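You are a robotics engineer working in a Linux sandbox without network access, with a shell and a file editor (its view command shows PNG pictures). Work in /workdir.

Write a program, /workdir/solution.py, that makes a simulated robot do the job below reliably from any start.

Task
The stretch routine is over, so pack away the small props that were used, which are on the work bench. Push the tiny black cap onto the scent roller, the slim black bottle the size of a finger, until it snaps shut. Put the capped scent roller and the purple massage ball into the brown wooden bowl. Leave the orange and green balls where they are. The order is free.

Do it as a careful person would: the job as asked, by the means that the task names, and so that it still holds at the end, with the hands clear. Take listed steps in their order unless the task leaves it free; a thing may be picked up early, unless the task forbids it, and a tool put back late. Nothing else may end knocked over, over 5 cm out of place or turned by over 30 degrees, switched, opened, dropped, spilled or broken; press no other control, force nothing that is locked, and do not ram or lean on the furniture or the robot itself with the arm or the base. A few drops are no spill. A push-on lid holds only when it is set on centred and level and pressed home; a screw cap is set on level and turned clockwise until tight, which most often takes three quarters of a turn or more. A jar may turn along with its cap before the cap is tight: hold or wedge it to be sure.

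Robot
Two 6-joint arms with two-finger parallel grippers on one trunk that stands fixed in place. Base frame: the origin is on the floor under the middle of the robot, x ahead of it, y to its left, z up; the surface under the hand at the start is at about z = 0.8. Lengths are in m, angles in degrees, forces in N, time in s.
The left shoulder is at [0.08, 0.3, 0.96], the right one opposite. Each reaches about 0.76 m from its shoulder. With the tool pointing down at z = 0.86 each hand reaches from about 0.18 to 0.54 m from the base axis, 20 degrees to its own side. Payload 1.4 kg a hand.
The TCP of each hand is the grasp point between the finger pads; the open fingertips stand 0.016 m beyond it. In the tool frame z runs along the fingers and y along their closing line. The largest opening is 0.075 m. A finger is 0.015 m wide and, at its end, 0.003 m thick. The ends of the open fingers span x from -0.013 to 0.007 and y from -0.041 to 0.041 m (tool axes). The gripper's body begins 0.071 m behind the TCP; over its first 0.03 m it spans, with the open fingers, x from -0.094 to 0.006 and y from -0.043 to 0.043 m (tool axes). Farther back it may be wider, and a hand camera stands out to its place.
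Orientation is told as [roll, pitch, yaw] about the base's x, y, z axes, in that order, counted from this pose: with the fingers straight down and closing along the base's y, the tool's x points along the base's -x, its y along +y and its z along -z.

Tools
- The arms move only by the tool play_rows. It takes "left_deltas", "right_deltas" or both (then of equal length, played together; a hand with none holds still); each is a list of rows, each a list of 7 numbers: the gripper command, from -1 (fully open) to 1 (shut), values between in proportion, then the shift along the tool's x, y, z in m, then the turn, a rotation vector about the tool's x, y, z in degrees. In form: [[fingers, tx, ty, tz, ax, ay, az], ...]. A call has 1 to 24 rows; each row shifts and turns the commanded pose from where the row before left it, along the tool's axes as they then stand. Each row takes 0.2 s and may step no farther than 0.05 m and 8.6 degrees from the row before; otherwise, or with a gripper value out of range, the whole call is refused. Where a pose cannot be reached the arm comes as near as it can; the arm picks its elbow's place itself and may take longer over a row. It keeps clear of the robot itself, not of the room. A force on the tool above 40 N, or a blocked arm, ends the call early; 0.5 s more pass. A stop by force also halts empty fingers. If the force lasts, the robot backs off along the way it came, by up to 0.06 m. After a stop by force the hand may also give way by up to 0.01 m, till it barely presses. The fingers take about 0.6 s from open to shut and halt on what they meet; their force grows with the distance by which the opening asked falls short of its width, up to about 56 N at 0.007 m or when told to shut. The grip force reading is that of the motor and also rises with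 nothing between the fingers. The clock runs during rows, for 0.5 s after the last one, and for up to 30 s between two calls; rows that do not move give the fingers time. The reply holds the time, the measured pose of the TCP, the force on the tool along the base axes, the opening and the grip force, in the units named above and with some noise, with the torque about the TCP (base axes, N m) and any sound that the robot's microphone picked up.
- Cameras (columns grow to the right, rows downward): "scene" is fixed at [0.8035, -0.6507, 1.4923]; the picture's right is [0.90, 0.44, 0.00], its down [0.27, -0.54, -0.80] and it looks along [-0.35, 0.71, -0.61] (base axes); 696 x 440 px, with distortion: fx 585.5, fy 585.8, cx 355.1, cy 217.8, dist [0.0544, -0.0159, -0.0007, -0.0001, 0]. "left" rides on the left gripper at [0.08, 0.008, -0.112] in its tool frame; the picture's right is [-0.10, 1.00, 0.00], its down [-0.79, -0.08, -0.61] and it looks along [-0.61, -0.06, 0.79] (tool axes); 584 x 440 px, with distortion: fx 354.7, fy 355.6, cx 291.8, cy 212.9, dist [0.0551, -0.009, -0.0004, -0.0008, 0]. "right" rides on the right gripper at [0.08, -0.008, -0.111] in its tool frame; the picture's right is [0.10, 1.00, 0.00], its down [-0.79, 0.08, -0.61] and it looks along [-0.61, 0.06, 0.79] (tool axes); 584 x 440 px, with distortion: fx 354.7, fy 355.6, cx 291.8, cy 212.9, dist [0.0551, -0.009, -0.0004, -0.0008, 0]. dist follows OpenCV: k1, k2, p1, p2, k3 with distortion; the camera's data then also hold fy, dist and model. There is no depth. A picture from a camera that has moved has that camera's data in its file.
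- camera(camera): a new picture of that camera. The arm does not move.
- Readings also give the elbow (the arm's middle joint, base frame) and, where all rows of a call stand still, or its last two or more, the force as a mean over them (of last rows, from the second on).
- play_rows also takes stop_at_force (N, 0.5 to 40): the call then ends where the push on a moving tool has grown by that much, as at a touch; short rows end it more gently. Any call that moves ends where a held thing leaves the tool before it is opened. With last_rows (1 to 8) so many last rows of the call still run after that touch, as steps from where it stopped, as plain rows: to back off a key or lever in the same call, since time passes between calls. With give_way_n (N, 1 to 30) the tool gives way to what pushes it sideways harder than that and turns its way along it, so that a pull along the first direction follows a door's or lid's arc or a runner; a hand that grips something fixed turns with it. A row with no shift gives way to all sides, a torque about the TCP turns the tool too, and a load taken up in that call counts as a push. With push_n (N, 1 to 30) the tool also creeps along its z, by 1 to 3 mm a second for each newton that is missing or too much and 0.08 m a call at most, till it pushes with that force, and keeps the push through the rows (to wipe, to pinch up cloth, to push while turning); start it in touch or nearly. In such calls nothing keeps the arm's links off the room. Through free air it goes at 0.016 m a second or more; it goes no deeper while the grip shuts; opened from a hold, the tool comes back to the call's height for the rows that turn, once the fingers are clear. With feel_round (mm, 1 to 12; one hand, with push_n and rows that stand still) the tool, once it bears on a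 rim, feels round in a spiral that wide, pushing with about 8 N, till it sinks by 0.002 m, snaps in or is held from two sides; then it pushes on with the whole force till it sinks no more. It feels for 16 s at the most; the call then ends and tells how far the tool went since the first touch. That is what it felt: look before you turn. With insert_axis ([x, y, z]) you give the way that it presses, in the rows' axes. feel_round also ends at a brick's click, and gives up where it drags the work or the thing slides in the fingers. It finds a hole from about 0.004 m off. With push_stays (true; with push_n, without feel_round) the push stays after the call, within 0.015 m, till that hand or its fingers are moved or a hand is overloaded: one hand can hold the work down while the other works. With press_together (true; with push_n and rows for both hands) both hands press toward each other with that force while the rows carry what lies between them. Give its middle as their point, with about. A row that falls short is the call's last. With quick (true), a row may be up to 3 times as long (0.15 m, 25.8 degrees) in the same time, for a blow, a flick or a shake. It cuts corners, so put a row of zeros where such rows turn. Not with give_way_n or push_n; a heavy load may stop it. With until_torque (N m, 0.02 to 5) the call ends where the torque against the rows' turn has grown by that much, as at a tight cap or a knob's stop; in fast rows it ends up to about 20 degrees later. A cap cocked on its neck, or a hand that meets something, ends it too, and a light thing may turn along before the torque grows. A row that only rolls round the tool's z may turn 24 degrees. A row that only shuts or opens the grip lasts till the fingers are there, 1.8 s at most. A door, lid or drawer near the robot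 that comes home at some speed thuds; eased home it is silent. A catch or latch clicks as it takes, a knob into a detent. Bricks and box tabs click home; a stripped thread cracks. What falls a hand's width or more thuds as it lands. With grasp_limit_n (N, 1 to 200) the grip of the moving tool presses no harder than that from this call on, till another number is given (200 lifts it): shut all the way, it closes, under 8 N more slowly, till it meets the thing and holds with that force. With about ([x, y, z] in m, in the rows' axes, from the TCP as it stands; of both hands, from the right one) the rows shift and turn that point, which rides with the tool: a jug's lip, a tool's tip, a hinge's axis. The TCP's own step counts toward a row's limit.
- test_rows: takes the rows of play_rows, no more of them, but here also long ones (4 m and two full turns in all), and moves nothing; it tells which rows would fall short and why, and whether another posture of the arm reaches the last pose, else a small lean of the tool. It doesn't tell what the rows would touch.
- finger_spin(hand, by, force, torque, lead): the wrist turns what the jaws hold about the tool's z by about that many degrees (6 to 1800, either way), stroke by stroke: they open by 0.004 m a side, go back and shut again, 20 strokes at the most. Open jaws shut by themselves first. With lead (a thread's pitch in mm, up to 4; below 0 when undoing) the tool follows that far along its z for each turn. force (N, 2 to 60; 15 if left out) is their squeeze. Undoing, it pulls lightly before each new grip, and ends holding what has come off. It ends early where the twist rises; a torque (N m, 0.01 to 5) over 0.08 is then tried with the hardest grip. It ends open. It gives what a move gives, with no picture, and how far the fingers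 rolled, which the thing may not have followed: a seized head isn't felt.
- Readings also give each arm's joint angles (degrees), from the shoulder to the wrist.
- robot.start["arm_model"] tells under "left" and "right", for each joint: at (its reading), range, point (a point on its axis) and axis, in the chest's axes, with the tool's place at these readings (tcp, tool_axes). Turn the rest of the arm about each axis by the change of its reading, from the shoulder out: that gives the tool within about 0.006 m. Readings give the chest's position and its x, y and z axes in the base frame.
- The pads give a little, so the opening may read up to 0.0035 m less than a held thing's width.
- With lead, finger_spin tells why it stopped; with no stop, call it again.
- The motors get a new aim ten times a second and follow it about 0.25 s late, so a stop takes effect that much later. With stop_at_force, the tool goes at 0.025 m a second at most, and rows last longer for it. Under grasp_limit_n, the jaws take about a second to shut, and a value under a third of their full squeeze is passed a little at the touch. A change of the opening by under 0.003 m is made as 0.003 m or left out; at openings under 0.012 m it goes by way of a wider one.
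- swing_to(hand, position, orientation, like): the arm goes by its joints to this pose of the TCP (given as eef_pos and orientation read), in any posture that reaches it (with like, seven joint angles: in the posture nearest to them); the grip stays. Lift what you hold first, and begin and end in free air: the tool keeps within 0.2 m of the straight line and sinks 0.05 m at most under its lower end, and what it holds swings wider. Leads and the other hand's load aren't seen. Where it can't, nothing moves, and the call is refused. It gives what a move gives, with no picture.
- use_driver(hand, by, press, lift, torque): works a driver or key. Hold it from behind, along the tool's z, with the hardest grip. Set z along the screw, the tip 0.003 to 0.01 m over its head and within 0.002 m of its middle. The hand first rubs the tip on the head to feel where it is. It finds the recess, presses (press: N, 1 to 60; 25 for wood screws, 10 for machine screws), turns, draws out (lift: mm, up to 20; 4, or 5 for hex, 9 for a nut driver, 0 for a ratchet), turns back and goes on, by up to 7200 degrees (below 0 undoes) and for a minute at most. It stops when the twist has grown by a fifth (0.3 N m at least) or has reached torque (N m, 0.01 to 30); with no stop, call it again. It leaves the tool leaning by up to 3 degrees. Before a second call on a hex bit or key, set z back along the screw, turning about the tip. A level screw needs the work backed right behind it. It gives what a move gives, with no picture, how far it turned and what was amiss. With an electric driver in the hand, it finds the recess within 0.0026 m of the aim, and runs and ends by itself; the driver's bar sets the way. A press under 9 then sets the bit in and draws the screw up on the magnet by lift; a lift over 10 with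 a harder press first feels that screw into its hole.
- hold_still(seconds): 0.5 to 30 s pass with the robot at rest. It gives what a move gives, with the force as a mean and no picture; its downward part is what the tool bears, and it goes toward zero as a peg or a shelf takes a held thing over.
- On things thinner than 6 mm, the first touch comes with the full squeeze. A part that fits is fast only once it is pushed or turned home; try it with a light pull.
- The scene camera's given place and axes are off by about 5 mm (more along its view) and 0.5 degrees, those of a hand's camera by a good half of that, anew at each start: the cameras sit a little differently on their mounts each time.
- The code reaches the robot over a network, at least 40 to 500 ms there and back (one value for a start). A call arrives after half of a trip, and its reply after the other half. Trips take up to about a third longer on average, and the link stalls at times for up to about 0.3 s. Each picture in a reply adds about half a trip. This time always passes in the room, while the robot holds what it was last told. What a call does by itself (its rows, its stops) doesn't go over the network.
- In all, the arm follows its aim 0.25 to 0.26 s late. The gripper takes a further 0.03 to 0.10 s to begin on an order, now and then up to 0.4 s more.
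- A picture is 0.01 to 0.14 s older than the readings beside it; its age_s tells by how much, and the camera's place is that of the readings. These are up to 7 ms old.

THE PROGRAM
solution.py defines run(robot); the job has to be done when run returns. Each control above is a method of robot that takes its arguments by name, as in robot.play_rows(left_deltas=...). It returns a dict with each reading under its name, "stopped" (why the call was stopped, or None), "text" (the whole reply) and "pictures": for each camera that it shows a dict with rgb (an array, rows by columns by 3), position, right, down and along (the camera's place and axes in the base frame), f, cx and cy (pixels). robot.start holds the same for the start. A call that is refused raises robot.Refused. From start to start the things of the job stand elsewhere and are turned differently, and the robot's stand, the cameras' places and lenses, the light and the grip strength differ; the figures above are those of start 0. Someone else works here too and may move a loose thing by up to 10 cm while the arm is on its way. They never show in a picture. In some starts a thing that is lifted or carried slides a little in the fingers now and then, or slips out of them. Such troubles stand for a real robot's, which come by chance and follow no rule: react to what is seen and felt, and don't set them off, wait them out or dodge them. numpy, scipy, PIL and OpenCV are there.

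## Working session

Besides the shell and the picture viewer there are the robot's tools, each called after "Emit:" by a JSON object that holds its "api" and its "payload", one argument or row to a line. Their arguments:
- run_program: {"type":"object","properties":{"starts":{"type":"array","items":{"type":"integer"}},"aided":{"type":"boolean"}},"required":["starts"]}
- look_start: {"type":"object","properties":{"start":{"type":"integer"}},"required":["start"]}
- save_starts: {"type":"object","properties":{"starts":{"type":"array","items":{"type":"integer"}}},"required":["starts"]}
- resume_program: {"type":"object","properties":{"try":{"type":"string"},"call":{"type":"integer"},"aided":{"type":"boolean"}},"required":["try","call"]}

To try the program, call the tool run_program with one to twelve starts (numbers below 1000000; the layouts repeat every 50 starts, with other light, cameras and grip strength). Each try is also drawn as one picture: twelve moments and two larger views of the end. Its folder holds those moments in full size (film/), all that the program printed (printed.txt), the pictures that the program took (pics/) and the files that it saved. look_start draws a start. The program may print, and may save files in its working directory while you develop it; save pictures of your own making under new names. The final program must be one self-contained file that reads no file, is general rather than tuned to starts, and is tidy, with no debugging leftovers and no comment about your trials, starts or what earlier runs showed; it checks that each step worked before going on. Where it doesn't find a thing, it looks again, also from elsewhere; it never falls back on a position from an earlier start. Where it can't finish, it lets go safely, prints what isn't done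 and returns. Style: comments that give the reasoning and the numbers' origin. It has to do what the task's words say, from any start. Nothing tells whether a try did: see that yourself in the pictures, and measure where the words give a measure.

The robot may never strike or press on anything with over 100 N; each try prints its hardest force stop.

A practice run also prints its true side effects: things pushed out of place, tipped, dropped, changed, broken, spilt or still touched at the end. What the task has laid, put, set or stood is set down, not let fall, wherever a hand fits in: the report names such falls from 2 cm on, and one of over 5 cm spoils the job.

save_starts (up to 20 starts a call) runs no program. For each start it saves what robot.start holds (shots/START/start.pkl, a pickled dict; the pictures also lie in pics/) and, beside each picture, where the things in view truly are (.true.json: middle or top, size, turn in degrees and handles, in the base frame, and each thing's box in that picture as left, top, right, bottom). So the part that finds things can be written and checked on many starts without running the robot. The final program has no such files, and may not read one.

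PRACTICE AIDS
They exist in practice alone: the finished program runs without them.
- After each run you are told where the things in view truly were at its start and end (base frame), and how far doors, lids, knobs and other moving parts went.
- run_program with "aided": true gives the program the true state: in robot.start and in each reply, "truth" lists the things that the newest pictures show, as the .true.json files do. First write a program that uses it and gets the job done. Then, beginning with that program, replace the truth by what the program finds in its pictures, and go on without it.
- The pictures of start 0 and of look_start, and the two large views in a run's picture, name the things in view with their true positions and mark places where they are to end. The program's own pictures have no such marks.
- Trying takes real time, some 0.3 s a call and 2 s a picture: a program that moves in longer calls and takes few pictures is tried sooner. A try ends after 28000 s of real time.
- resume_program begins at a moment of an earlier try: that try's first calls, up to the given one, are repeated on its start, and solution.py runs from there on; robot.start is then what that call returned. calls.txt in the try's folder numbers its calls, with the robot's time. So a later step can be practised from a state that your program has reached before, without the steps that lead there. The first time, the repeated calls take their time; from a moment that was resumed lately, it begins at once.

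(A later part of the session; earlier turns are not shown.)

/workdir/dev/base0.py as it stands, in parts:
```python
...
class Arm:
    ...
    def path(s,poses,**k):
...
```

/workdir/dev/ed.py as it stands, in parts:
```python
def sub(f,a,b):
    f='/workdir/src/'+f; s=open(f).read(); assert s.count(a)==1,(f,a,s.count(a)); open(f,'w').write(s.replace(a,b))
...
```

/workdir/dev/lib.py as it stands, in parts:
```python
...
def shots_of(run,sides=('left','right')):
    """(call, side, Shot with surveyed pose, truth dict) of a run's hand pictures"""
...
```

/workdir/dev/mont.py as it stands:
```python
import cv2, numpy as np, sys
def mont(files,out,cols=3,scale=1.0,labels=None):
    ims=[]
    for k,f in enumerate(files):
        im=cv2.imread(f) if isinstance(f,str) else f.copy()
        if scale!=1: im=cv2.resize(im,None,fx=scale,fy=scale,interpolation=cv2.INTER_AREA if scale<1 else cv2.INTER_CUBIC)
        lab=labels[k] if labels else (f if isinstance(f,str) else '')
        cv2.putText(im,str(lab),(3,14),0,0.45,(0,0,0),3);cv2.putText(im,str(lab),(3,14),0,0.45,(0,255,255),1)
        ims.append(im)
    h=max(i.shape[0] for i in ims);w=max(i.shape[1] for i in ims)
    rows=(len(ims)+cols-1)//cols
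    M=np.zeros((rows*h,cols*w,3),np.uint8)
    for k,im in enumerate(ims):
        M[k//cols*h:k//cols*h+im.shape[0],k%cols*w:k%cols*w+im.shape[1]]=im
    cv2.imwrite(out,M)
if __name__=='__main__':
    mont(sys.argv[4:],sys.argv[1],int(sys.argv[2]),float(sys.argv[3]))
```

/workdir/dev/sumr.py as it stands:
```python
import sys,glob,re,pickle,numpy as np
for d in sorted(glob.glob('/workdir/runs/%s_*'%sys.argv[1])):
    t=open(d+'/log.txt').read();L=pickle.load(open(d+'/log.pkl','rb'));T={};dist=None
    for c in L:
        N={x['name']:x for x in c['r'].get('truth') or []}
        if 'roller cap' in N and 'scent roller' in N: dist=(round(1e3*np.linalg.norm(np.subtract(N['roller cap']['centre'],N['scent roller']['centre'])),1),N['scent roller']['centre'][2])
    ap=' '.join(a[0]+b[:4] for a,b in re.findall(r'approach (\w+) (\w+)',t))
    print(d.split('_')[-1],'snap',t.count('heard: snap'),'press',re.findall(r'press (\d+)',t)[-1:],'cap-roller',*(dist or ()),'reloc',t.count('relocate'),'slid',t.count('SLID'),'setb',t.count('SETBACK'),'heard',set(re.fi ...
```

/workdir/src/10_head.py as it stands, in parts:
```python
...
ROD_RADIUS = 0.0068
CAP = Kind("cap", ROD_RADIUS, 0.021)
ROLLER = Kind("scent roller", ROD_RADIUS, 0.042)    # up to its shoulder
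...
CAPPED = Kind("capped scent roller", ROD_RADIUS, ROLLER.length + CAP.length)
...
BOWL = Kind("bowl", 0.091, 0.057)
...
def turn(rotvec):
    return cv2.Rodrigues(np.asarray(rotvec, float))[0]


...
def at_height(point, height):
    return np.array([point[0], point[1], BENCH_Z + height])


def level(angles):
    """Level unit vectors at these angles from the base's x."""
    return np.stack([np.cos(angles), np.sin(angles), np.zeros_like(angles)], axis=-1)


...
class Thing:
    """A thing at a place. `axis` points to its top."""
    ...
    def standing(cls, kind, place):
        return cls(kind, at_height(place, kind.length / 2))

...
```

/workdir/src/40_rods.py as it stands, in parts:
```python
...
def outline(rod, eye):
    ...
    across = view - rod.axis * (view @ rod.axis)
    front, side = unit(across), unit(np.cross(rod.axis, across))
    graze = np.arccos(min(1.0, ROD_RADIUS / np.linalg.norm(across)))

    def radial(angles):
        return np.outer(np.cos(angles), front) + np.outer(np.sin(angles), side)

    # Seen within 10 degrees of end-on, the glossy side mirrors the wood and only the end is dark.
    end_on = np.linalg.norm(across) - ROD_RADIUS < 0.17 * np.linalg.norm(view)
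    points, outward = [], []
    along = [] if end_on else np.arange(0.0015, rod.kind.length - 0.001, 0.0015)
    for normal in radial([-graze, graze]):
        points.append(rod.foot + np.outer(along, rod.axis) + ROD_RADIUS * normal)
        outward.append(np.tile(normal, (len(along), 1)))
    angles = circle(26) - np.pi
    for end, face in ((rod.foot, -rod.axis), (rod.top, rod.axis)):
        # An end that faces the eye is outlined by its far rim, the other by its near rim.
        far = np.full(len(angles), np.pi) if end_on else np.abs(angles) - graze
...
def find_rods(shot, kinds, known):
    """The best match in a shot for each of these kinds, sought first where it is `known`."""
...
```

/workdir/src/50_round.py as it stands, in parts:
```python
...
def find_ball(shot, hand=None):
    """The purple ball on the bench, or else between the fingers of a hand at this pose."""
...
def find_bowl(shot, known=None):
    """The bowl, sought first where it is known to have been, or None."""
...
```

View /tmp/m.png

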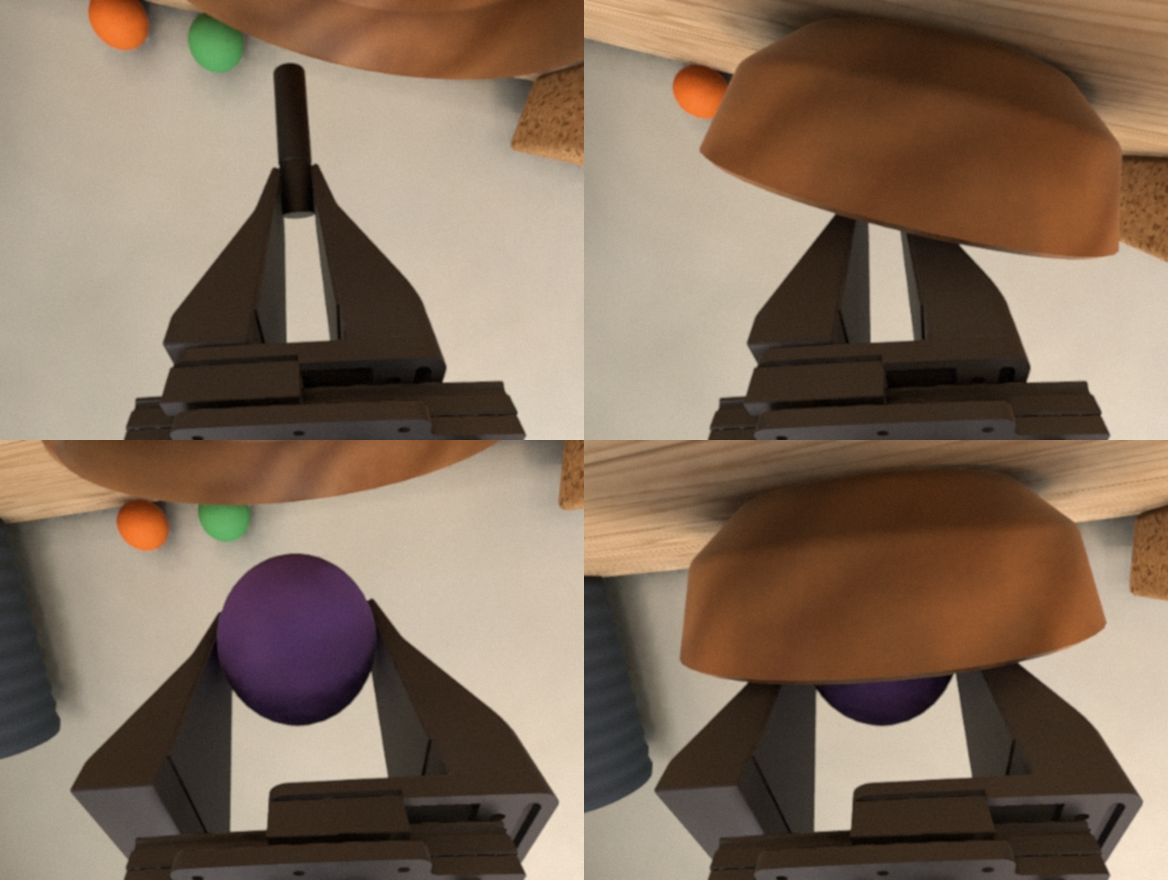

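```bash
cd /workdir && cat dev/ed.py && python3 - <<'EOF'
import sys; sys.path.insert(0,'dev')
from ed import *
sub('src/40_rods.py','''    end_on = np.linalg.norm(across) - ROD_RADIUS < 0.17 * np.linalg.norm(view)
''','''    end_on = (abs(view @ rod.axis) > rod.kind.length
              and np.linalg.norm(across) - ROD_RADIUS < 0.17 * np.linalg.norm(view))
''')
EOF
cat > dev/t43.py <<'EOF'
exec(open('/workdir/dev/lib.py').read())
import random,warnings,traceback,collections
warnings.simplefilter('error')
seed=int(sys.argv[1]);random.seed(seed);rng=np.random.default_rng(seed)
runs=[os.path.basename(os.path.dirname(f)) for f in glob.glob('/workdir/runs/0*/poses.pkl')]
random.shuffle(runs);t0=time.time();n=0;errs=collections.Counter();slow=0
for run_ in ['030_start24']+runs:
    if time.time()-t0>float(sys.argv[2]): break
    for k,side,s,T in shots_of(run_):
        if rng.random()<.5 and not run_.startswith('030_start24'): continue
        if rng.random()<.3: s.origin=s.origin+rng.normal(0,.01,3); s.axes=turn(rng.normal(0,.05,3))@s.axes
        if rng.random()<.1: s.origin=at_height(s.origin,rng.choice([.0068,.0105,.015,.021,.0315,.057,.003])+rng.normal(0,.0003))
        def rnd(kind):
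            p=s.origin+rng.normal(0,rng.choice([.005,.05,.2]),3)
            return Thing.standing(kind,p) if kind is BOWL or rng.random()<.5 else Thing(kind,at_height(p,ROD_RADIUS),level(rng.uniform(0,7)))
        kinds=[CAP,ROLLER] if rng.random()<.5 else [CAPPED]
        for f in (lambda:find_bowl(s,rnd(BOWL)),lambda:find_ball(s),lambda:find_ball(s,s.tool[:2]),lambda:find_rods(s,kinds,{q:rnd(q) for q in kinds})):
            t=time.time()
            try: f()
            except Exception as e:
                tb=traceback.extract_tb(e.__traceback__);errs[(str(e)[:60],tuple((x.name,x.lineno) for x in tb if 'workdir/src' in x.filename))]+=1
            slow=max(slow,time.time()-t)
        n+=1
print(n,'shots; slowest',slow)
for e,c in errs.items(): print(c,e)
EOF
cd dev && (OMP_NUM_THREADS=1 python3 t43.py 1 400 > /tmp/f1.txt 2>&1 & OMP_NUM_THREADS=1 python3 t43.py 2 400 > /tmp/f2.txt 2>&1; wait); cat /tmp/f1.txt /tmp/f2.txt
```

```text
def sub(f,a,b):
    f='/workdir/src/'+f; s=open(f).read(); assert s.count(a)==1,(f,a,s.count(a)); open(f,'w').write(s.replace(a,b))
def between(f,a,b,new):
    f='/workdir/src/'+f; s=open(f).read(); i=s.index(a); j=s.index(b,i); open(f,'w').write(s[:i]+new+s[j:])
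Exception ignored in: <_io.FileIO name='/workdir/runs/030_start24/log.pkl' mode='rb' closefd=True>
Traceback (most recent call last):
  File "<string>", line 7, in load
ResourceWarning: unclosed file <_io.BufferedReader name='/workdir/runs/030_start24/log.pkl'>
Exception ignored in: <_io.FileIO name='/workdir/runs/030_start24/poses.pkl' mode='rb' closefd=True>
Traceback (most recent call last):
  File "<string>", line 48, in shots_of
ResourceWarning: unclosed file <_io.BufferedReader name='/workdir/runs/030_start24/poses.pkl'>
Exception ignored in: <_io.FileIO name='/workdir/runs/028_start22/log.pkl' mode='rb' closefd=True>
Traceback (most recent call last):
  File "<string>", line 7, in load
ResourceWarning: unclosed file <_io.BufferedReader name='/workdir/runs/028_start22/log.pkl'>
Exception ignored in: <_io.FileIO name='/workdir/runs/028_start22/poses.pkl' mode='rb' closefd=True>
Traceback (most recent call last):
  File "<string>", line 48, in shots_of
ResourceWarning: unclosed file <_io.BufferedReader name='/workdir/runs/028_start22/poses.pkl'>
Exception ignored in: <_io.FileIO name='/workdir/runs/030_start32/log.pkl' mode='rb' closefd=True>
Traceback (most recent call last):
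  File "<string>", line 7, in load
ResourceWarning: unclosed file <_io.BufferedReader name='/workdir/runs/030_start32/log.pkl'>
Exception ignored in: <_io.FileIO name='/workdir/runs/030_start32/poses.pkl' mode='rb' closefd=True>
Traceback (most recent call last):
  File "<string>", line 48, in shots_of
ResourceWarning: unclosed file <_io.BufferedReader name='/workdir/runs/030_start32/poses.pkl'>
Exception ignored in: <_io.FileIO name='/workdir/runs/023_start39/log.pkl' mode='rb' closefd=True>
Traceback (most recent call last):
  File "<string>", line 7, in load
ResourceWarning: unclosed file <_io.BufferedReader name='/workdir/runs/023_start39/log.pkl'>
Exception ignored in: <_io.FileIO name='/workdir/runs/023_start39/poses.pkl' mode='rb' closefd=True>
Traceback (most recent call last):
  File "<string>", line 48, in shots_of
ResourceWarning: unclosed file <_io.BufferedReader name='/workdir/runs/023_start39/poses.pkl'>
Exception ignored in: <_io.FileIO name='/workdir/runs/028_start28/log.pkl' mode='rb' closefd=True>
Traceback (most recent call last):
  File "<string>", line 7, in load
ResourceWarning: unclosed file <_io.BufferedReader name='/workdir/runs/028_start28/log.pkl'>
Exception ignored in: <_io.FileIO name='/workdir/runs/028_start28/poses.pkl' mode='rb' closefd=True>
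Traceback (most recent call last):
  File "<string>", line 48, in shots_of
ResourceWarning: unclosed file <_io.BufferedReader name='/workdir/runs/028_start28/poses.pkl'>
Exception ignored in: <_io.FileIO name='/workdir/runs/029_start30/log.pkl' mode='rb' closefd=True>
Traceback (most recent call last):
  File "<string>", line 7, in load
ResourceWarning: unclosed file <_io.BufferedReader name='/workdir/runs/029_start30/log.pkl'>
Exception ignored in: <_io.FileIO name='/workdir/runs/029_start30/poses.pkl' mode='rb' closefd=True>
Traceback (most recent call last):
  File "<string>", line 48, in shots_of
ResourceWarning: unclosed file <_io.BufferedReader name='/workdir/runs/029_start30/poses.pkl'>
Exception ignored in: <_io.FileIO name='/workdir/runs/013_start32/log.pkl' mode='rb' closefd=True>
Traceback (most recent call last):
  File "<string>", line 7, in load
ResourceWarning: unclosed file <_io.BufferedReader name='/workdir/runs/013_start32/log.pkl'>
Exception ignored in: <_io.FileIO name='/workdir/runs/013_start32/poses.pkl' mode='rb' closefd=True>
Traceback (most recent call last):
  File "<string>", line 48, in shots_of
ResourceWarning: unclosed file <_io.BufferedReader name='/workdir/runs/013_start32/poses.pkl'>
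Exception ignored in: <_io.FileIO name='/workdir/runs/030_start18/log.pkl' mode='rb' closefd=True>
Traceback (most recent call last):
  File "<string>", line 7, in load
ResourceWarning: unclosed file <_io.BufferedReader name='/workdir/runs/030_start18/log.pkl'>
Exception ignored in: <_io.FileIO name='/workdir/runs/030_start18/poses.pkl' mode='rb' closefd=True>
Traceback (most recent call last):
  File "<string>", line 48, in shots_of
ResourceWarning: unclosed file <_io.BufferedReader name='/workdir/runs/030_start18/poses.pkl'>
Exception ignored in: <_io.FileIO name='/workdir/runs/030_start33/log.pkl' mode='rb' closefd=True>
Traceback (most recent call last):
  File "<string>", line 7, in load
ResourceWarning: unclosed file <_io.BufferedReader name='/workdir/runs/030_start33/log.pkl'>
Exception ignored in: <_io.FileIO name='/workdir/runs/030_start33/poses.pkl' mode='rb' closefd=True>
Traceback (most recent call last):
  File "<string>", line 48, in shots_of
ResourceWarning: unclosed file <_io.BufferedReader name='/workdir/runs/030_start33/poses.pkl'>
Exception ignored in: <_io.FileIO name='/workdir/runs/012_start2/log.pkl' mode='rb' closefd=True>
Traceback (most recent call last):
  File "<string>", line 7, in load
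ResourceWarning: unclosed file <_io.BufferedReader name='/workdir/runs/012_start2/log.pkl'>
Exception ignored in: <_io.FileIO name='/workdir/runs/012_start2/poses.pkl' mode='rb' closefd=True>
Traceback (most recent call last):
  File "<string>", line 48, in shots_of
ResourceWarning: unclosed file <_io.BufferedReader name='/workdir/runs/012_start2/poses.pkl'>
Exception ignored in: <_io.FileIO name='/workdir/runs/030_start9/log.pkl' mode='rb' closefd=True>
Traceback (most recent call last):
  File "<string>", line 7, in load
ResourceWarning: unclosed file <_io.BufferedReader name='/workdir/runs/030_start9/log.pkl'>
Exception ignored in: <_io.FileIO name='/workdir/runs/030_start9/poses.pkl' mode='rb' closefd=True>
Traceback (most recent call last):
  File "<string>", line 48, in shots_of
ResourceWarning: unclosed file <_io.BufferedReader name='/workdir/runs/030_start9/poses.pkl'>
Exception ignored in: <_io.FileIO name='/workdir/runs/024_start55/log.pkl' mode='rb' closefd=True>
Traceback (most recent call last):
  File "<string>", line 7, in load
ResourceWarning: unclosed file <_io.BufferedReader name='/workdir/runs/024_start55/log.pkl'>
Exception ignored in: <_io.FileIO name='/workdir/runs/024_start55/poses.pkl' mode='rb' closefd=True>
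Traceback (most recent call last):
  File "<string>", line 48, in shots_of
ResourceWarning: unclosed file <_io.BufferedReader name='/workdir/runs/024_start55/poses.pkl'>
Exception ignored in: <_io.FileIO name='/workdir/runs/013_start24/log.pkl' mode='rb' closefd=True>
Traceback (most recent call last):
  File "<string>", line 7, in load
ResourceWarning: unclosed file <_io.BufferedReader name='/workdir/runs/013_start24/log.pkl'>
Exception ignored in: <_io.FileIO name='/workdir/runs/013_start24/poses.pkl' mode='rb' closefd=True>
Traceback (most recent call last):
  File "<string>", line 48, in shots_of
ResourceWarning: unclosed file <_io.BufferedReader name='/workdir/runs/013_start24/poses.pkl'>
Exception ignored in: <_io.FileIO name='/workdir/runs/024_start4/log.pkl' mode='rb' closefd=True>
Traceback (most recent call last):
  File "<string>", line 7, in load
ResourceWarning: unclosed file <_io.BufferedReader name='/workdir/runs/024_start4/log.pkl'>
Exception ignored in: <_io.FileIO name='/workdir/runs/024_start4/poses.pkl' mode='rb' closefd=True>
Traceback (most recent call last):
  File "<string>", line 48, in shots_of
ResourceWarning: unclosed file <_io.BufferedReader name='/workdir/runs/024_start4/poses.pkl'>
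Exception ignored in: <_io.FileIO name='/workdir/runs/016_start32/log.pkl' mode='rb' closefd=True>
Traceback (most recent call last):
  File "<string>", line 7, in load
ResourceWarning: unclosed file <_io.BufferedReader name='/workdir/runs/016_start32/log.pkl'>
Exception ignored in: <_io.FileIO name='/workdir/runs/016_start32/poses.pkl' mode='rb' closefd=True>
Traceback (most recent call last):
  File "<string>", line 48, in shots_of
ResourceWarning: unclosed file <_io.BufferedReader name='/workdir/runs/016_start32/poses.pkl'>
Exception ignored in: <_io.FileIO name='/workdir/runs/029_start34/log.pkl' mode='rb' closefd=True>
Traceback (most recent call last):
  File "<string>", line 7, in load
ResourceWarning: unclosed file <_io.BufferedReader name='/workdir/runs/029_start34/log.pkl'>
Exception ignored in: <_io.FileIO name='/workdir/runs/029_start34/poses.pkl' mode='rb' closefd=True>
Traceback (most recent call last):
  File "<string>", line 48, in shots_of
ResourceWarning: unclosed file <_io.BufferedReader name='/workdir/runs/029_start34/poses.pkl'>
Exception ignored in: <_io.FileIO name='/workdir/runs/012_start11/log.pkl' mode='rb' closefd=True>
Traceback (most recent call last):
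  File "<string>", line 7, in load
ResourceWarning: unclosed file <_io.BufferedReader name='/workdir/runs/012_start11/log.pkl'>
Exception ignored in: <_io.FileIO name='/workdir/runs/012_start11/poses.pkl' mode='rb' closefd=True>
Traceback (most recent call last):
  File "<string>", line 48, in shots_of
ResourceWarning: unclosed file <_io.BufferedReader name='/workdir/runs/012_start11/poses.pkl'>
Exception ignored in: <_io.FileIO name='/workdir/runs/015_start6/log.pkl' mode='rb' closefd=True>
Traceback (most recent call last):
  File "<string>", line 7, in load
ResourceWarning: unclosed file <_io.BufferedReader name='/workdir/runs/015_start6/log.pkl'>
Exception ignored in: <_io.FileIO name='/workdir/runs/015_start6/poses.pkl' mode='rb' closefd=True>
Traceback (most recent call last):
  File "<string>", line 48, in shots_of
ResourceWarning: unclosed file <_io.BufferedReader name='/workdir/runs/015_start6/poses.pkl'>
Exception ignored in: <_io.FileIO name='/workdir/runs/029_start36/log.pkl' mode='rb' closefd=True>
Traceback (most recent call last):
  File "<string>", line 7, in load
ResourceWarning: unclosed file <_io.BufferedReader name='/workdir/runs/029_start36/log.pkl'>
Exception ignored in: <_io.FileIO name='/workdir/runs/029_start36/poses.pkl' mode='rb' closefd=True>
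Traceback (most recent call last):
  File "<string>", line 48, in shots_of
ResourceWarning: unclosed file <_io.BufferedReader name='/workdir/runs/029_start36/poses.pkl'>
Exception ignored in: <_io.FileIO name='/workdir/runs/025_start0/log.pkl' mode='rb' closefd=True>
Traceback (most recent call last):
  File "<string>", line 7, in load
ResourceWarning: unclosed file <_io.BufferedReader name='/workdir/runs/025_start0/log.pkl'>
Exception ignored in: <_io.FileIO name='/workdir/runs/025_start0/poses.pkl' mode='rb' closefd=True>
Traceback (most recent call last):
  File "<string>", line 48, in shots_of
ResourceWarning: unclosed file <_io.BufferedReader name='/workdir/runs/025_start0/poses.pkl'>
Exception ignored in: <_io.FileIO name='/workdir/runs/029_start105/log.pkl' mode='rb' closefd=True>
Traceback (most recent call last):
  File "<string>", line 7, in load
ResourceWarning: unclosed file <_io.BufferedReader name='/workdir/runs/029_start105/log.pkl'>
Exception ignored in: <_io.FileIO name='/workdir/runs/029_start105/poses.pkl' mode='rb' closefd=True>
Traceback (most recent call last):
  File "<string>", line 48, in shots_of
ResourceWarning: unclosed file <_io.BufferedReader name='/workdir/runs/029_start105/poses.pkl'>
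Exception ignored in: <_io.FileIO name='/workdir/runs/023_start3/log.pkl' mode='rb' closefd=True>
Traceback (most recent call last):
  File "<string>", line 7, in load
ResourceWarning: unclosed file <_io.BufferedReader name='/workdir/runs/023_start3/log.pkl'>
Exception ignored in: <_io.FileIO name='/workdir/runs/023_start3/poses.pkl' mode='rb' closefd=True>
Traceback (most recent call last):
  File "<string>", line 48, in shots_of
ResourceWarning: unclosed file <_io.BufferedReader name='/workdir/runs/023_start3/poses.pkl'>
Exception ignored in: <_io.FileIO name='/workdir/runs/027_start16/log.pkl' mode='rb' closefd=True>
Traceback (most recent call last):
  File "<string>", line 7, in load
ResourceWarning: unclosed file <_io.BufferedReader name='/workdir/runs/027_start16/log.pkl'>
Exception ignored in: <_io.FileIO name='/workdir/runs/027_start16/poses.pkl' mode='rb' closefd=True>
Traceback (most recent call last):
  File "<string>", line 48, in shots_of
ResourceWarning: unclosed file <_io.BufferedReader name='/workdir/runs/027_start16/poses.pkl'>
Exception ignored in: <_io.FileIO name='/workdir/runs/024_start13/log.pkl' mode='rb' closefd=True>
Traceback (most recent call last):
  File "<string>", line 7, in load
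ResourceWarning: unclosed file <_io.BufferedReader name='/workdir/runs/024_start13/log.pkl'>
Exception ignored in: <_io.FileIO name='/workdir/runs/024_start13/poses.pkl' mode='rb' closefd=True>
Traceback (most recent call last):
  File "<string>", line 48, in shots_of
ResourceWarning: unclosed file <_io.BufferedReader name='/workdir/runs/024_start13/poses.pkl'>
Exception ignored in: <_io.FileIO name='/workdir/runs/012_start9/log.pkl' mode='rb' closefd=True>
Traceback (most recent call last):
  File "<string>", line 7, in load
ResourceWarning: unclosed file <_io.BufferedReader name='/workdir/runs/012_start9/log.pkl'>
Exception ignored in: <_io.FileIO name='/workdir/runs/012_start9/poses.pkl' mode='rb' closefd=True>
Traceback (most recent call last):
  File "<string>", line 48, in shots_of
ResourceWarning: unclosed file <_io.BufferedReader name='/workdir/runs/012_start9/poses.pkl'>
Exception ignored in: <_io.FileIO name='/workdir/runs/012_start23/log.pkl' mode='rb' closefd=True>
Traceback (most recent call last):
  File "<string>", line 7, in load
ResourceWarning: unclosed file <_io.BufferedReader name='/workdir/runs/012_start23/log.pkl'>
Exception ignored in: <_io.FileIO name='/workdir/runs/012_start23/poses.pkl' mode='rb' closefd=True>
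Traceback (most recent call last):
  File "<string>", line 48, in shots_of
ResourceWarning: unclosed file <_io.BufferedReader name='/workdir/runs/012_start23/poses.pkl'>
Exception ignored in: <_io.FileIO name='/workdir/runs/029_start29/log.pkl' mode='rb' closefd=True>
Traceback (most recent call last):
  File "<string>", line 7, in load
ResourceWarning: unclosed file <_io.BufferedReader name='/workdir/runs/029_start29/log.pkl'>
Exception ignored in: <_io.FileIO name='/workdir/runs/029_start29/poses.pkl' mode='rb' closefd=True>
Traceback (most recent call last):
  File "<string>", line 48, in shots_of
ResourceWarning: unclosed file <_io.BufferedReader name='/workdir/runs/029_start29/poses.pkl'>
Exception ignored in: <_io.FileIO name='/workdir/runs/024_start10/log.pkl' mode='rb' closefd=True>
Traceback (most recent call last):
  File "<string>", line 7, in load
ResourceWarning: unclosed file <_io.BufferedReader name='/workdir/runs/024_start10/log.pkl'>
< truncated lines 225-487 >
...<_io.BufferedReader name='/workdir/runs/028_start22/poses.pkl'>
Exception ignored in: <_io.FileIO name='/workdir/runs/013_start1/log.pkl' mode='rb' closefd=True>
Traceback (most recent call last):
  File "<string>", line 7, in load
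ResourceWarning: unclosed file <_io.BufferedReader name='/workdir/runs/013_start1/log.pkl'>
Exception ignored in: <_io.FileIO name='/workdir/runs/013_start1/poses.pkl' mode='rb' closefd=True>
Traceback (most recent call last):
  File "<string>", line 48, in shots_of
ResourceWarning: unclosed file <_io.BufferedReader name='/workdir/runs/013_start1/poses.pkl'>
Exception ignored in: <_io.FileIO name='/workdir/runs/029_start29/log.pkl' mode='rb' closefd=True>
Traceback (most recent call last):
  File "<string>", line 7, in load
ResourceWarning: unclosed file <_io.BufferedReader name='/workdir/runs/029_start29/log.pkl'>
Exception ignored in: <_io.FileIO name='/workdir/runs/029_start29/poses.pkl' mode='rb' closefd=True>
Traceback (most recent call last):
  File "<string>", line 48, in shots_of
ResourceWarning: unclosed file <_io.BufferedReader name='/workdir/runs/029_start29/poses.pkl'>
Exception ignored in: <_io.FileIO name='/workdir/runs/012_start5/log.pkl' mode='rb' closefd=True>
Traceback (most recent call last):
  File "<string>", line 7, in load
ResourceWarning: unclosed file <_io.BufferedReader name='/workdir/runs/012_start5/log.pkl'>
Exception ignored in: <_io.FileIO name='/workdir/runs/012_start5/poses.pkl' mode='rb' closefd=True>
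Traceback (most recent call last):
  File "<string>", line 48, in shots_of
ResourceWarning: unclosed file <_io.BufferedReader name='/workdir/runs/012_start5/poses.pkl'>
Exception ignored in: <_io.FileIO name='/workdir/runs/014_start0/log.pkl' mode='rb' closefd=True>
Traceback (most recent call last):
  File "<string>", line 7, in load
ResourceWarning: unclosed file <_io.BufferedReader name='/workdir/runs/014_start0/log.pkl'>
Exception ignored in: <_io.FileIO name='/workdir/runs/014_start0/poses.pkl' mode='rb' closefd=True>
Traceback (most recent call last):
  File "<string>", line 48, in shots_of
ResourceWarning: unclosed file <_io.BufferedReader name='/workdir/runs/014_start0/poses.pkl'>
Exception ignored in: <_io.FileIO name='/workdir/runs/029_start37/log.pkl' mode='rb' closefd=True>
Traceback (most recent call last):
  File "<string>", line 7, in load
ResourceWarning: unclosed file <_io.BufferedReader name='/workdir/runs/029_start37/log.pkl'>
Exception ignored in: <_io.FileIO name='/workdir/runs/029_start37/poses.pkl' mode='rb' closefd=True>
Traceback (most recent call last):
  File "<string>", line 48, in shots_of
ResourceWarning: unclosed file <_io.BufferedReader name='/workdir/runs/029_start37/poses.pkl'>
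Exception ignored in: <_io.FileIO name='/workdir/runs/020_start0/log.pkl' mode='rb' closefd=True>
Traceback (most recent call last):
  File "<string>", line 7, in load
ResourceWarning: unclosed file <_io.BufferedReader name='/workdir/runs/020_start0/log.pkl'>
Exception ignored in: <_io.FileIO name='/workdir/runs/020_start0/poses.pkl' mode='rb' closefd=True>
Traceback (most recent call last):
  File "<string>", line 48, in shots_of
ResourceWarning: unclosed file <_io.BufferedReader name='/workdir/runs/020_start0/poses.pkl'>
Exception ignored in: <_io.FileIO name='/workdir/runs/026_start7/log.pkl' mode='rb' closefd=True>
Traceback (most recent call last):
  File "<string>", line 7, in load
ResourceWarning: unclosed file <_io.BufferedReader name='/workdir/runs/026_start7/log.pkl'>
Exception ignored in: <_io.FileIO name='/workdir/runs/026_start7/poses.pkl' mode='rb' closefd=True>
Traceback (most recent call last):
  File "<string>", line 48, in shots_of
ResourceWarning: unclosed file <_io.BufferedReader name='/workdir/runs/026_start7/poses.pkl'>
Exception ignored in: <_io.FileIO name='/workdir/runs/016_start32/log.pkl' mode='rb' closefd=True>
Traceback (most recent call last):
  File "<string>", line 7, in load
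ResourceWarning: unclosed file <_io.BufferedReader name='/workdir/runs/016_start32/log.pkl'>
Exception ignored in: <_io.FileIO name='/workdir/runs/016_start32/poses.pkl' mode='rb' closefd=True>
Traceback (most recent call last):
  File "<string>", line 48, in shots_of
ResourceWarning: unclosed file <_io.BufferedReader name='/workdir/runs/016_start32/poses.pkl'>
Exception ignored in: <_io.FileIO name='/workdir/runs/024_start4/log.pkl' mode='rb' closefd=True>
Traceback (most recent call last):
  File "<string>", line 7, in load
ResourceWarning: unclosed file <_io.BufferedReader name='/workdir/runs/024_start4/log.pkl'>
Exception ignored in: <_io.FileIO name='/workdir/runs/024_start4/poses.pkl' mode='rb' closefd=True>
Traceback (most recent call last):
  File "<string>", line 48, in shots_of
ResourceWarning: unclosed file <_io.BufferedReader name='/workdir/runs/024_start4/poses.pkl'>
Exception ignored in: <_io.FileIO name='/workdir/runs/029_start30/log.pkl' mode='rb' closefd=True>
Traceback (most recent call last):
  File "<string>", line 7, in load
ResourceWarning: unclosed file <_io.BufferedReader name='/workdir/runs/029_start30/log.pkl'>
Exception ignored in: <_io.FileIO name='/workdir/runs/029_start30/poses.pkl' mode='rb' closefd=True>
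Traceback (most recent call last):
  File "<string>", line 48, in shots_of
ResourceWarning: unclosed file <_io.BufferedReader name='/workdir/runs/029_start30/poses.pkl'>
Exception ignored in: <_io.FileIO name='/workdir/runs/022_start24/log.pkl' mode='rb' closefd=True>
Traceback (most recent call last):
  File "<string>", line 7, in load
ResourceWarning: unclosed file <_io.BufferedReader name='/workdir/runs/022_start24/log.pkl'>
Exception ignored in: <_io.FileIO name='/workdir/runs/022_start24/poses.pkl' mode='rb' closefd=True>
Traceback (most recent call last):
  File "<string>", line 48, in shots_of
ResourceWarning: unclosed file <_io.BufferedReader name='/workdir/runs/022_start24/poses.pkl'>
Exception ignored in: <_io.FileIO name='/workdir/runs/012_start11/log.pkl' mode='rb' closefd=True>
Traceback (most recent call last):
  File "<string>", line 7, in load
ResourceWarning: unclosed file <_io.BufferedReader name='/workdir/runs/012_start11/log.pkl'>
Exception ignored in: <_io.FileIO name='/workdir/runs/012_start11/poses.pkl' mode='rb' closefd=True>
Traceback (most recent call last):
  File "<string>", line 48, in shots_of
ResourceWarning: unclosed file <_io.BufferedReader name='/workdir/runs/012_start11/poses.pkl'>
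Exception ignored in: <_io.FileIO name='/workdir/runs/015_start6/log.pkl' mode='rb' closefd=True>
Traceback (most recent call last):
  File "<string>", line 7, in load
ResourceWarning: unclosed file <_io.BufferedReader name='/workdir/runs/015_start6/log.pkl'>
Exception ignored in: <_io.FileIO name='/workdir/runs/015_start6/poses.pkl' mode='rb' closefd=True>
Traceback (most recent call last):
  File "<string>", line 48, in shots_of
ResourceWarning: unclosed file <_io.BufferedReader name='/workdir/runs/015_start6/poses.pkl'>
Exception ignored in: <_io.FileIO name='/workdir/runs/023_start5/log.pkl' mode='rb' closefd=True>
Traceback (most recent call last):
  File "<string>", line 7, in load
ResourceWarning: unclosed file <_io.BufferedReader name='/workdir/runs/023_start5/log.pkl'>
Exception ignored in: <_io.FileIO name='/workdir/runs/023_start5/poses.pkl' mode='rb' closefd=True>
Traceback (most recent call last):
  File "<string>", line 48, in shots_of
ResourceWarning: unclosed file <_io.BufferedReader name='/workdir/runs/023_start5/poses.pkl'>
Exception ignored in: <_io.FileIO name='/workdir/runs/021_start5/log.pkl' mode='rb' closefd=True>
Traceback (most recent call last):
  File "<string>", line 7, in load
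ResourceWarning: unclosed file <_io.BufferedReader name='/workdir/runs/021_start5/log.pkl'>
Exception ignored in: <_io.FileIO name='/workdir/runs/021_start5/poses.pkl' mode='rb' closefd=True>
Traceback (most recent call last):
  File "<string>", line 48, in shots_of
ResourceWarning: unclosed file <_io.BufferedReader name='/workdir/runs/021_start5/poses.pkl'>
Exception ignored in: <_io.FileIO name='/workdir/runs/029_start35/log.pkl' mode='rb' closefd=True>
Traceback (most recent call last):
  File "<string>", line 7, in load
ResourceWarning: unclosed file <_io.BufferedReader name='/workdir/runs/029_start35/log.pkl'>
Exception ignored in: <_io.FileIO name='/workdir/runs/029_start35/poses.pkl' mode='rb' closefd=True>
Traceback (most recent call last):
  File "<string>", line 48, in shots_of
ResourceWarning: unclosed file <_io.BufferedReader name='/workdir/runs/029_start35/poses.pkl'>
Exception ignored in: <_io.FileIO name='/workdir/runs/024_start55/log.pkl' mode='rb' closefd=True>
Traceback (most recent call last):
  File "<string>", line 7, in load
ResourceWarning: unclosed file <_io.BufferedReader name='/workdir/runs/024_start55/log.pkl'>
Exception ignored in: <_io.FileIO name='/workdir/runs/024_start55/poses.pkl' mode='rb' closefd=True>
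Traceback (most recent call last):
  File "<string>", line 48, in shots_of
ResourceWarning: unclosed file <_io.BufferedReader name='/workdir/runs/024_start55/poses.pkl'>
Exception ignored in: <_io.FileIO name='/workdir/runs/029_start105/log.pkl' mode='rb' closefd=True>
Traceback (most recent call last):
  File "<string>", line 7, in load
ResourceWarning: unclosed file <_io.BufferedReader name='/workdir/runs/029_start105/log.pkl'>
Exception ignored in: <_io.FileIO name='/workdir/runs/029_start105/poses.pkl' mode='rb' closefd=True>
Traceback (most recent call last):
  File "<string>", line 48, in shots_of
ResourceWarning: unclosed file <_io.BufferedReader name='/workdir/runs/029_start105/poses.pkl'>
Exception ignored in: <_io.FileIO name='/workdir/runs/024_start2/log.pkl' mode='rb' closefd=True>
Traceback (most recent call last):
  File "<string>", line 7, in load
ResourceWarning: unclosed file <_io.BufferedReader name='/workdir/runs/024_start2/log.pkl'>
Exception ignored in: <_io.FileIO name='/workdir/runs/024_start2/poses.pkl' mode='rb' closefd=True>
Traceback (most recent call last):
  File "<string>", line 48, in shots_of
ResourceWarning: unclosed file <_io.BufferedReader name='/workdir/runs/024_start2/poses.pkl'>
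Exception ignored in: <_io.FileIO name='/workdir/runs/029_start34/log.pkl' mode='rb' closefd=True>
Traceback (most recent call last):
  File "<string>", line 7, in load
ResourceWarning: unclosed file <_io.BufferedReader name='/workdir/runs/029_start34/log.pkl'>
Exception ignored in: <_io.FileIO name='/workdir/runs/029_start34/poses.pkl' mode='rb' closefd=True>
Traceback (most recent call last):
  File "<string>", line 48, in shots_of
ResourceWarning: unclosed file <_io.BufferedReader name='/workdir/runs/029_start34/poses.pkl'>
Exception ignored in: <_io.FileIO name='/workdir/runs/030_start39/log.pkl' mode='rb' closefd=True>
Traceback (most recent call last):
  File "<string>", line 7, in load
ResourceWarning: unclosed file <_io.BufferedReader name='/workdir/runs/030_start39/log.pkl'>
Exception ignored in: <_io.FileIO name='/workdir/runs/030_start39/poses.pkl' mode='rb' closefd=True>
Traceback (most recent call last):
  File "<string>", line 48, in shots_of
ResourceWarning: unclosed file <_io.BufferedReader name='/workdir/runs/030_start39/poses.pkl'>
Exception ignored in: <_io.FileIO name='/workdir/runs/026_start14/log.pkl' mode='rb' closefd=True>
Traceback (most recent call last):
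  File "<string>", line 7, in load
ResourceWarning: unclosed file <_io.BufferedReader name='/workdir/runs/026_start14/log.pkl'>
Exception ignored in: <_io.FileIO name='/workdir/runs/026_start14/poses.pkl' mode='rb' closefd=True>
Traceback (most recent call last):
  File "<string>", line 48, in shots_of
ResourceWarning: unclosed file <_io.BufferedReader name='/workdir/runs/026_start14/poses.pkl'>
Exception ignored in: <_io.FileIO name='/workdir/runs/027_start21/log.pkl' mode='rb' closefd=True>
Traceback (most recent call last):
  File "<string>", line 7, in load
ResourceWarning: unclosed file <_io.BufferedReader name='/workdir/runs/027_start21/log.pkl'>
Exception ignored in: <_io.FileIO name='/workdir/runs/027_start21/poses.pkl' mode='rb' closefd=True>
Traceback (most recent call last):
  File "<string>", line 48, in shots_of
ResourceWarning: unclosed file <_io.BufferedReader name='/workdir/runs/027_start21/poses.pkl'>
Exception ignored in: <_io.FileIO name='/workdir/runs/013_start32/log.pkl' mode='rb' closefd=True>
Traceback (most recent call last):
  File "<string>", line 7, in load
ResourceWarning: unclosed file <_io.BufferedReader name='/workdir/runs/013_start32/log.pkl'>
Exception ignored in: <_io.FileIO name='/workdir/runs/013_start32/poses.pkl' mode='rb' closefd=True>
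Traceback (most recent call last):
  File "<string>", line 48, in shots_of
ResourceWarning: unclosed file <_io.BufferedReader name='/workdir/runs/013_start32/poses.pkl'>
Exception ignored in: <_io.FileIO name='/workdir/runs/029_start31/log.pkl' mode='rb' closefd=True>
Traceback (most recent call last):
  File "<string>", line 7, in load
ResourceWarning: unclosed file <_io.BufferedReader name='/workdir/runs/029_start31/log.pkl'>
Exception ignored in: <_io.FileIO name='/workdir/runs/029_start31/poses.pkl' mode='rb' closefd=True>
Traceback (most recent call last):
  File "<string>", line 48, in shots_of
ResourceWarning: unclosed file <_io.BufferedReader name='/workdir/runs/029_start31/poses.pkl'>
Exception ignored in: <_io.FileIO name='/workdir/runs/025_start12/log.pkl' mode='rb' closefd=True>
Traceback (most recent call last):
  File "<string>", line 7, in load
ResourceWarning: unclosed file <_io.BufferedReader name='/workdir/runs/025_start12/log.pkl'>
Exception ignored in: <_io.FileIO name='/workdir/runs/025_start12/poses.pkl' mode='rb' closefd=True>
Traceback (most recent call last):
  File "<string>", line 48, in shots_of
ResourceWarning: unclosed file <_io.BufferedReader name='/workdir/runs/025_start12/poses.pkl'>
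Exception ignored in: <_io.FileIO name='/workdir/runs/022_start39/log.pkl' mode='rb' closefd=True>
Traceback (most recent call last):
  File "<string>", line 7, in load
ResourceWarning: unclosed file <_io.BufferedReader name='/workdir/runs/022_start39/log.pkl'>
Exception ignored in: <_io.FileIO name='/workdir/runs/022_start39/poses.pkl' mode='rb' closefd=True>
Traceback (most recent call last):
  File "<string>", line 48, in shots_of
ResourceWarning: unclosed file <_io.BufferedReader name='/workdir/runs/022_start39/poses.pkl'>
1502 shots; slowest 0.747382402420044
12 ('cannot reshape array of size 0 into shape (0,2)', (('find_rods', 122), ('rods_on_blobs', 109), ('wood_around', 92), ('<genexpr>', 92), ('sample', 10)))
46 ('OpenCV(4.12.0) /io/opencv/modules/imgproc/src/imgwarp.cpp:17', (('find_rods', 116), ('fit_rod', 54), ('edges', 129), ('sample', 10)))Traceback (most recent call last):
  File "<stdin>", line 3, in <module>
  File "/workdir/dev/ed.py", line 2, in sub
    f='/workdir/src/'+f; s=open(f).read(); assert s.count(a)==1,(f,a,s.count(a)); open(f,'w').write(s.replace(a,b))
                           ~~~~^^^
FileNotFoundError: [Errno 2] No such file or directory: '/workdir/src/src/40_rods.py'
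```

```bash
cd /workdir && python3 - <<'EOF'
import sys; sys.path.insert(0,'dev')
from ed import *
sub('40_rods.py','''    end_on = np.linalg.norm(across) - ROD_RADIUS < 0.17 * np.linalg.norm(view)
''','''    end_on = (abs(view @ rod.axis) > rod.kind.length
              and np.linalg.norm(across) - ROD_RADIUS < 0.17 * np.linalg.norm(view))
''')
EOF
sed -i "s/warnings.simplefilter('error')/warnings.simplefilter('error',RuntimeWarning)/" dev/t43.py
cd dev && (OMP_NUM_THREADS=1 python3 t43.py 1 400 > /tmp/f1.txt 2>&1 & OMP_NUM_THREADS=1 python3 t43.py 2 400 > /tmp/f2.txt 2>&1; wait); tail -n 12 /tmp/f1.txt /tmp/f2.txt | cut -c1-250
```

```text
==> /tmp/f1.txt <==
1744 shots; slowest 0.6278069019317627

==> /tmp/f2.txt <==
1793 shots; slowest 0.6959519386291504
```

```bash
cd /workdir && cat dev/v.sh; python3 dev/sumr.py 030 | cut -c1-250; grep -n "approach\|SETBACK\|ROUND\|locate" runs/030_start33/log.txt | cut -c1-140 | tail -32
```

```text
#!/bin/bash
# v.sh run [grep -v pattern]
grep -vE "${2:-track|moved|seen}" /workdir/runs/$1/log.txt | sed -E 's/ +/ /g; s/np.float64//g; s/array//g; s/([0-9]\.[0-9]{4})[0-9]+/\1/g' | cut -c1-${3:-170}
start11 snap 1 press ['16'] cap-roller 28.4 0.813 reloc 0 slid 0 setb 0 heard set() falls [10, 6] | rcap rscen lcapp lbowl lpurp lbowl
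start18 snap 1 press ['20'] cap-roller 28.3 0.813 reloc 1 slid 0 setb 0 heard set() falls [6, 6, 3] | rscen rcap rscen lcapp lbowl lbowl lpurp lbowl
start24 snap 1 press ['20'] cap-roller 28.6 0.813 reloc 1 slid 0 setb 0 heard set() falls [24, 24, 19] | rscen rcap rscen lcapp lbowl lbowl lpurp lbowl
start32 snap 1 press ['20'] cap-roller 28.5 0.813 reloc 1 slid 0 setb 0 heard set() falls [5, 0] | rscen rcap rscen rscen lcapp lbowl lpurp lbowl
start33 snap 1 press ['24'] cap-roller 28.9 0.813 reloc 1 slid 0 setb 1 heard set() falls [5, 6] | rscen rcap rscen lcapp lbowl lpurp lpurp lpurp lpurp lpurp lpurp lbowl
start38 snap 1 press ['20'] cap-roller 29.0 0.813 reloc 1 slid 0 setb 0 heard set() falls [10, 4] | rscen rcap rscen lcapp lbowl lpurp lbowl
start39 snap 1 press ['20'] cap-roller 28.5 0.813 reloc 2 slid 1 setb 0 heard set() falls [14, 0, 4] | rscen rcap rscen lcapp lbowl lpurp rpurp lpurp lbowl
start9 snap 1 press ['20'] cap-roller 29.2 0.813 reloc 1 slid 0 setb 0 heard set() falls [8, 7, 7] | rscen rcap rscen lcapp lbowl lpurp lbowl lbowl
3:[0 0s] locate right scent roller
9:[5 10s] locate right cap
12:[7 14s] relocate scent roller [ 0.47 -0.09  0.8 ]
13:[7 14s] locate right scent roller
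16:[9 17s] approach right scent roller (array([ 635.33, -176.76,  839.8 ]), np.float64(2.1118550903948696))
39:[28 53s] ROUND ['cap', 'purple ball']
40:[28 53s] locate right scent roller
43:[30 56s] locate right cap
46:[32 59s] approach right cap (array([ 446.93, -170.4 ,  822.43]), np.float64(1.04059099540952))
58:[42 74s] approach right scent roller (array([468.47, -90.61, 863.41]), np.float64(0.19359800679441597))
101:[72 129s] ROUND ['capped scent roller', 'purple ball']
102:[72 129s] locate left bowl
106:[75 138s] locate left capped scent roller
109:[77 142s] approach left capped scent roller (array([446.87, -92.51, 861.95]), np.float64(6.8280240549349305))
120:[87 163s] approach left bowl (array([682.26, 165.36, 830.16]), np.float64(2.832340713622964))
130:[95 185s] locate left bowl
133:[97 188s] ROUND ['purple ball']
134:[97 188s] locate left bowl
137:[99 190s] locate left purple ball
140:[101 194s] approach left purple ball (array([667.36, -43.46, 826.83]), np.float64(7.002794572872554))
144:[104 200s] approach left purple ball (array([660.05, -39.45, 826.83]), np.float64(3.912001182470207))
149:[108 208s] approach left purple ball (array([668.51, -46.41, 826.83]), np.float64(23.909161880217262))
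154:[112 216s] approach left purple ball (array([661.23, -40.59, 826.83]), np.float64(5.089443684271091))
160:[117 226s] approach left purple ball (array([668.44, -46.65, 826.83]), np.float64(24.10453448427694))
165:[121 233s] SETBACK the purple ball was not where it had seemed to be
166:[121 233s] ROUND ['purple ball']
167:[121 233s] locate left bowl
171:[124 239s] locate left purple ball
174:[126 243s] approach left purple ball (array([667.23, -43.14, 826.83]), np.float64(22.64638825719966))
185:[135 260s] approach left bowl (array([679.21, 168.8 , 840.03]), np.float64(3.2183453877525348))
195:[142 280s] locate left bowl
198:[144 283s] ROUND []
```

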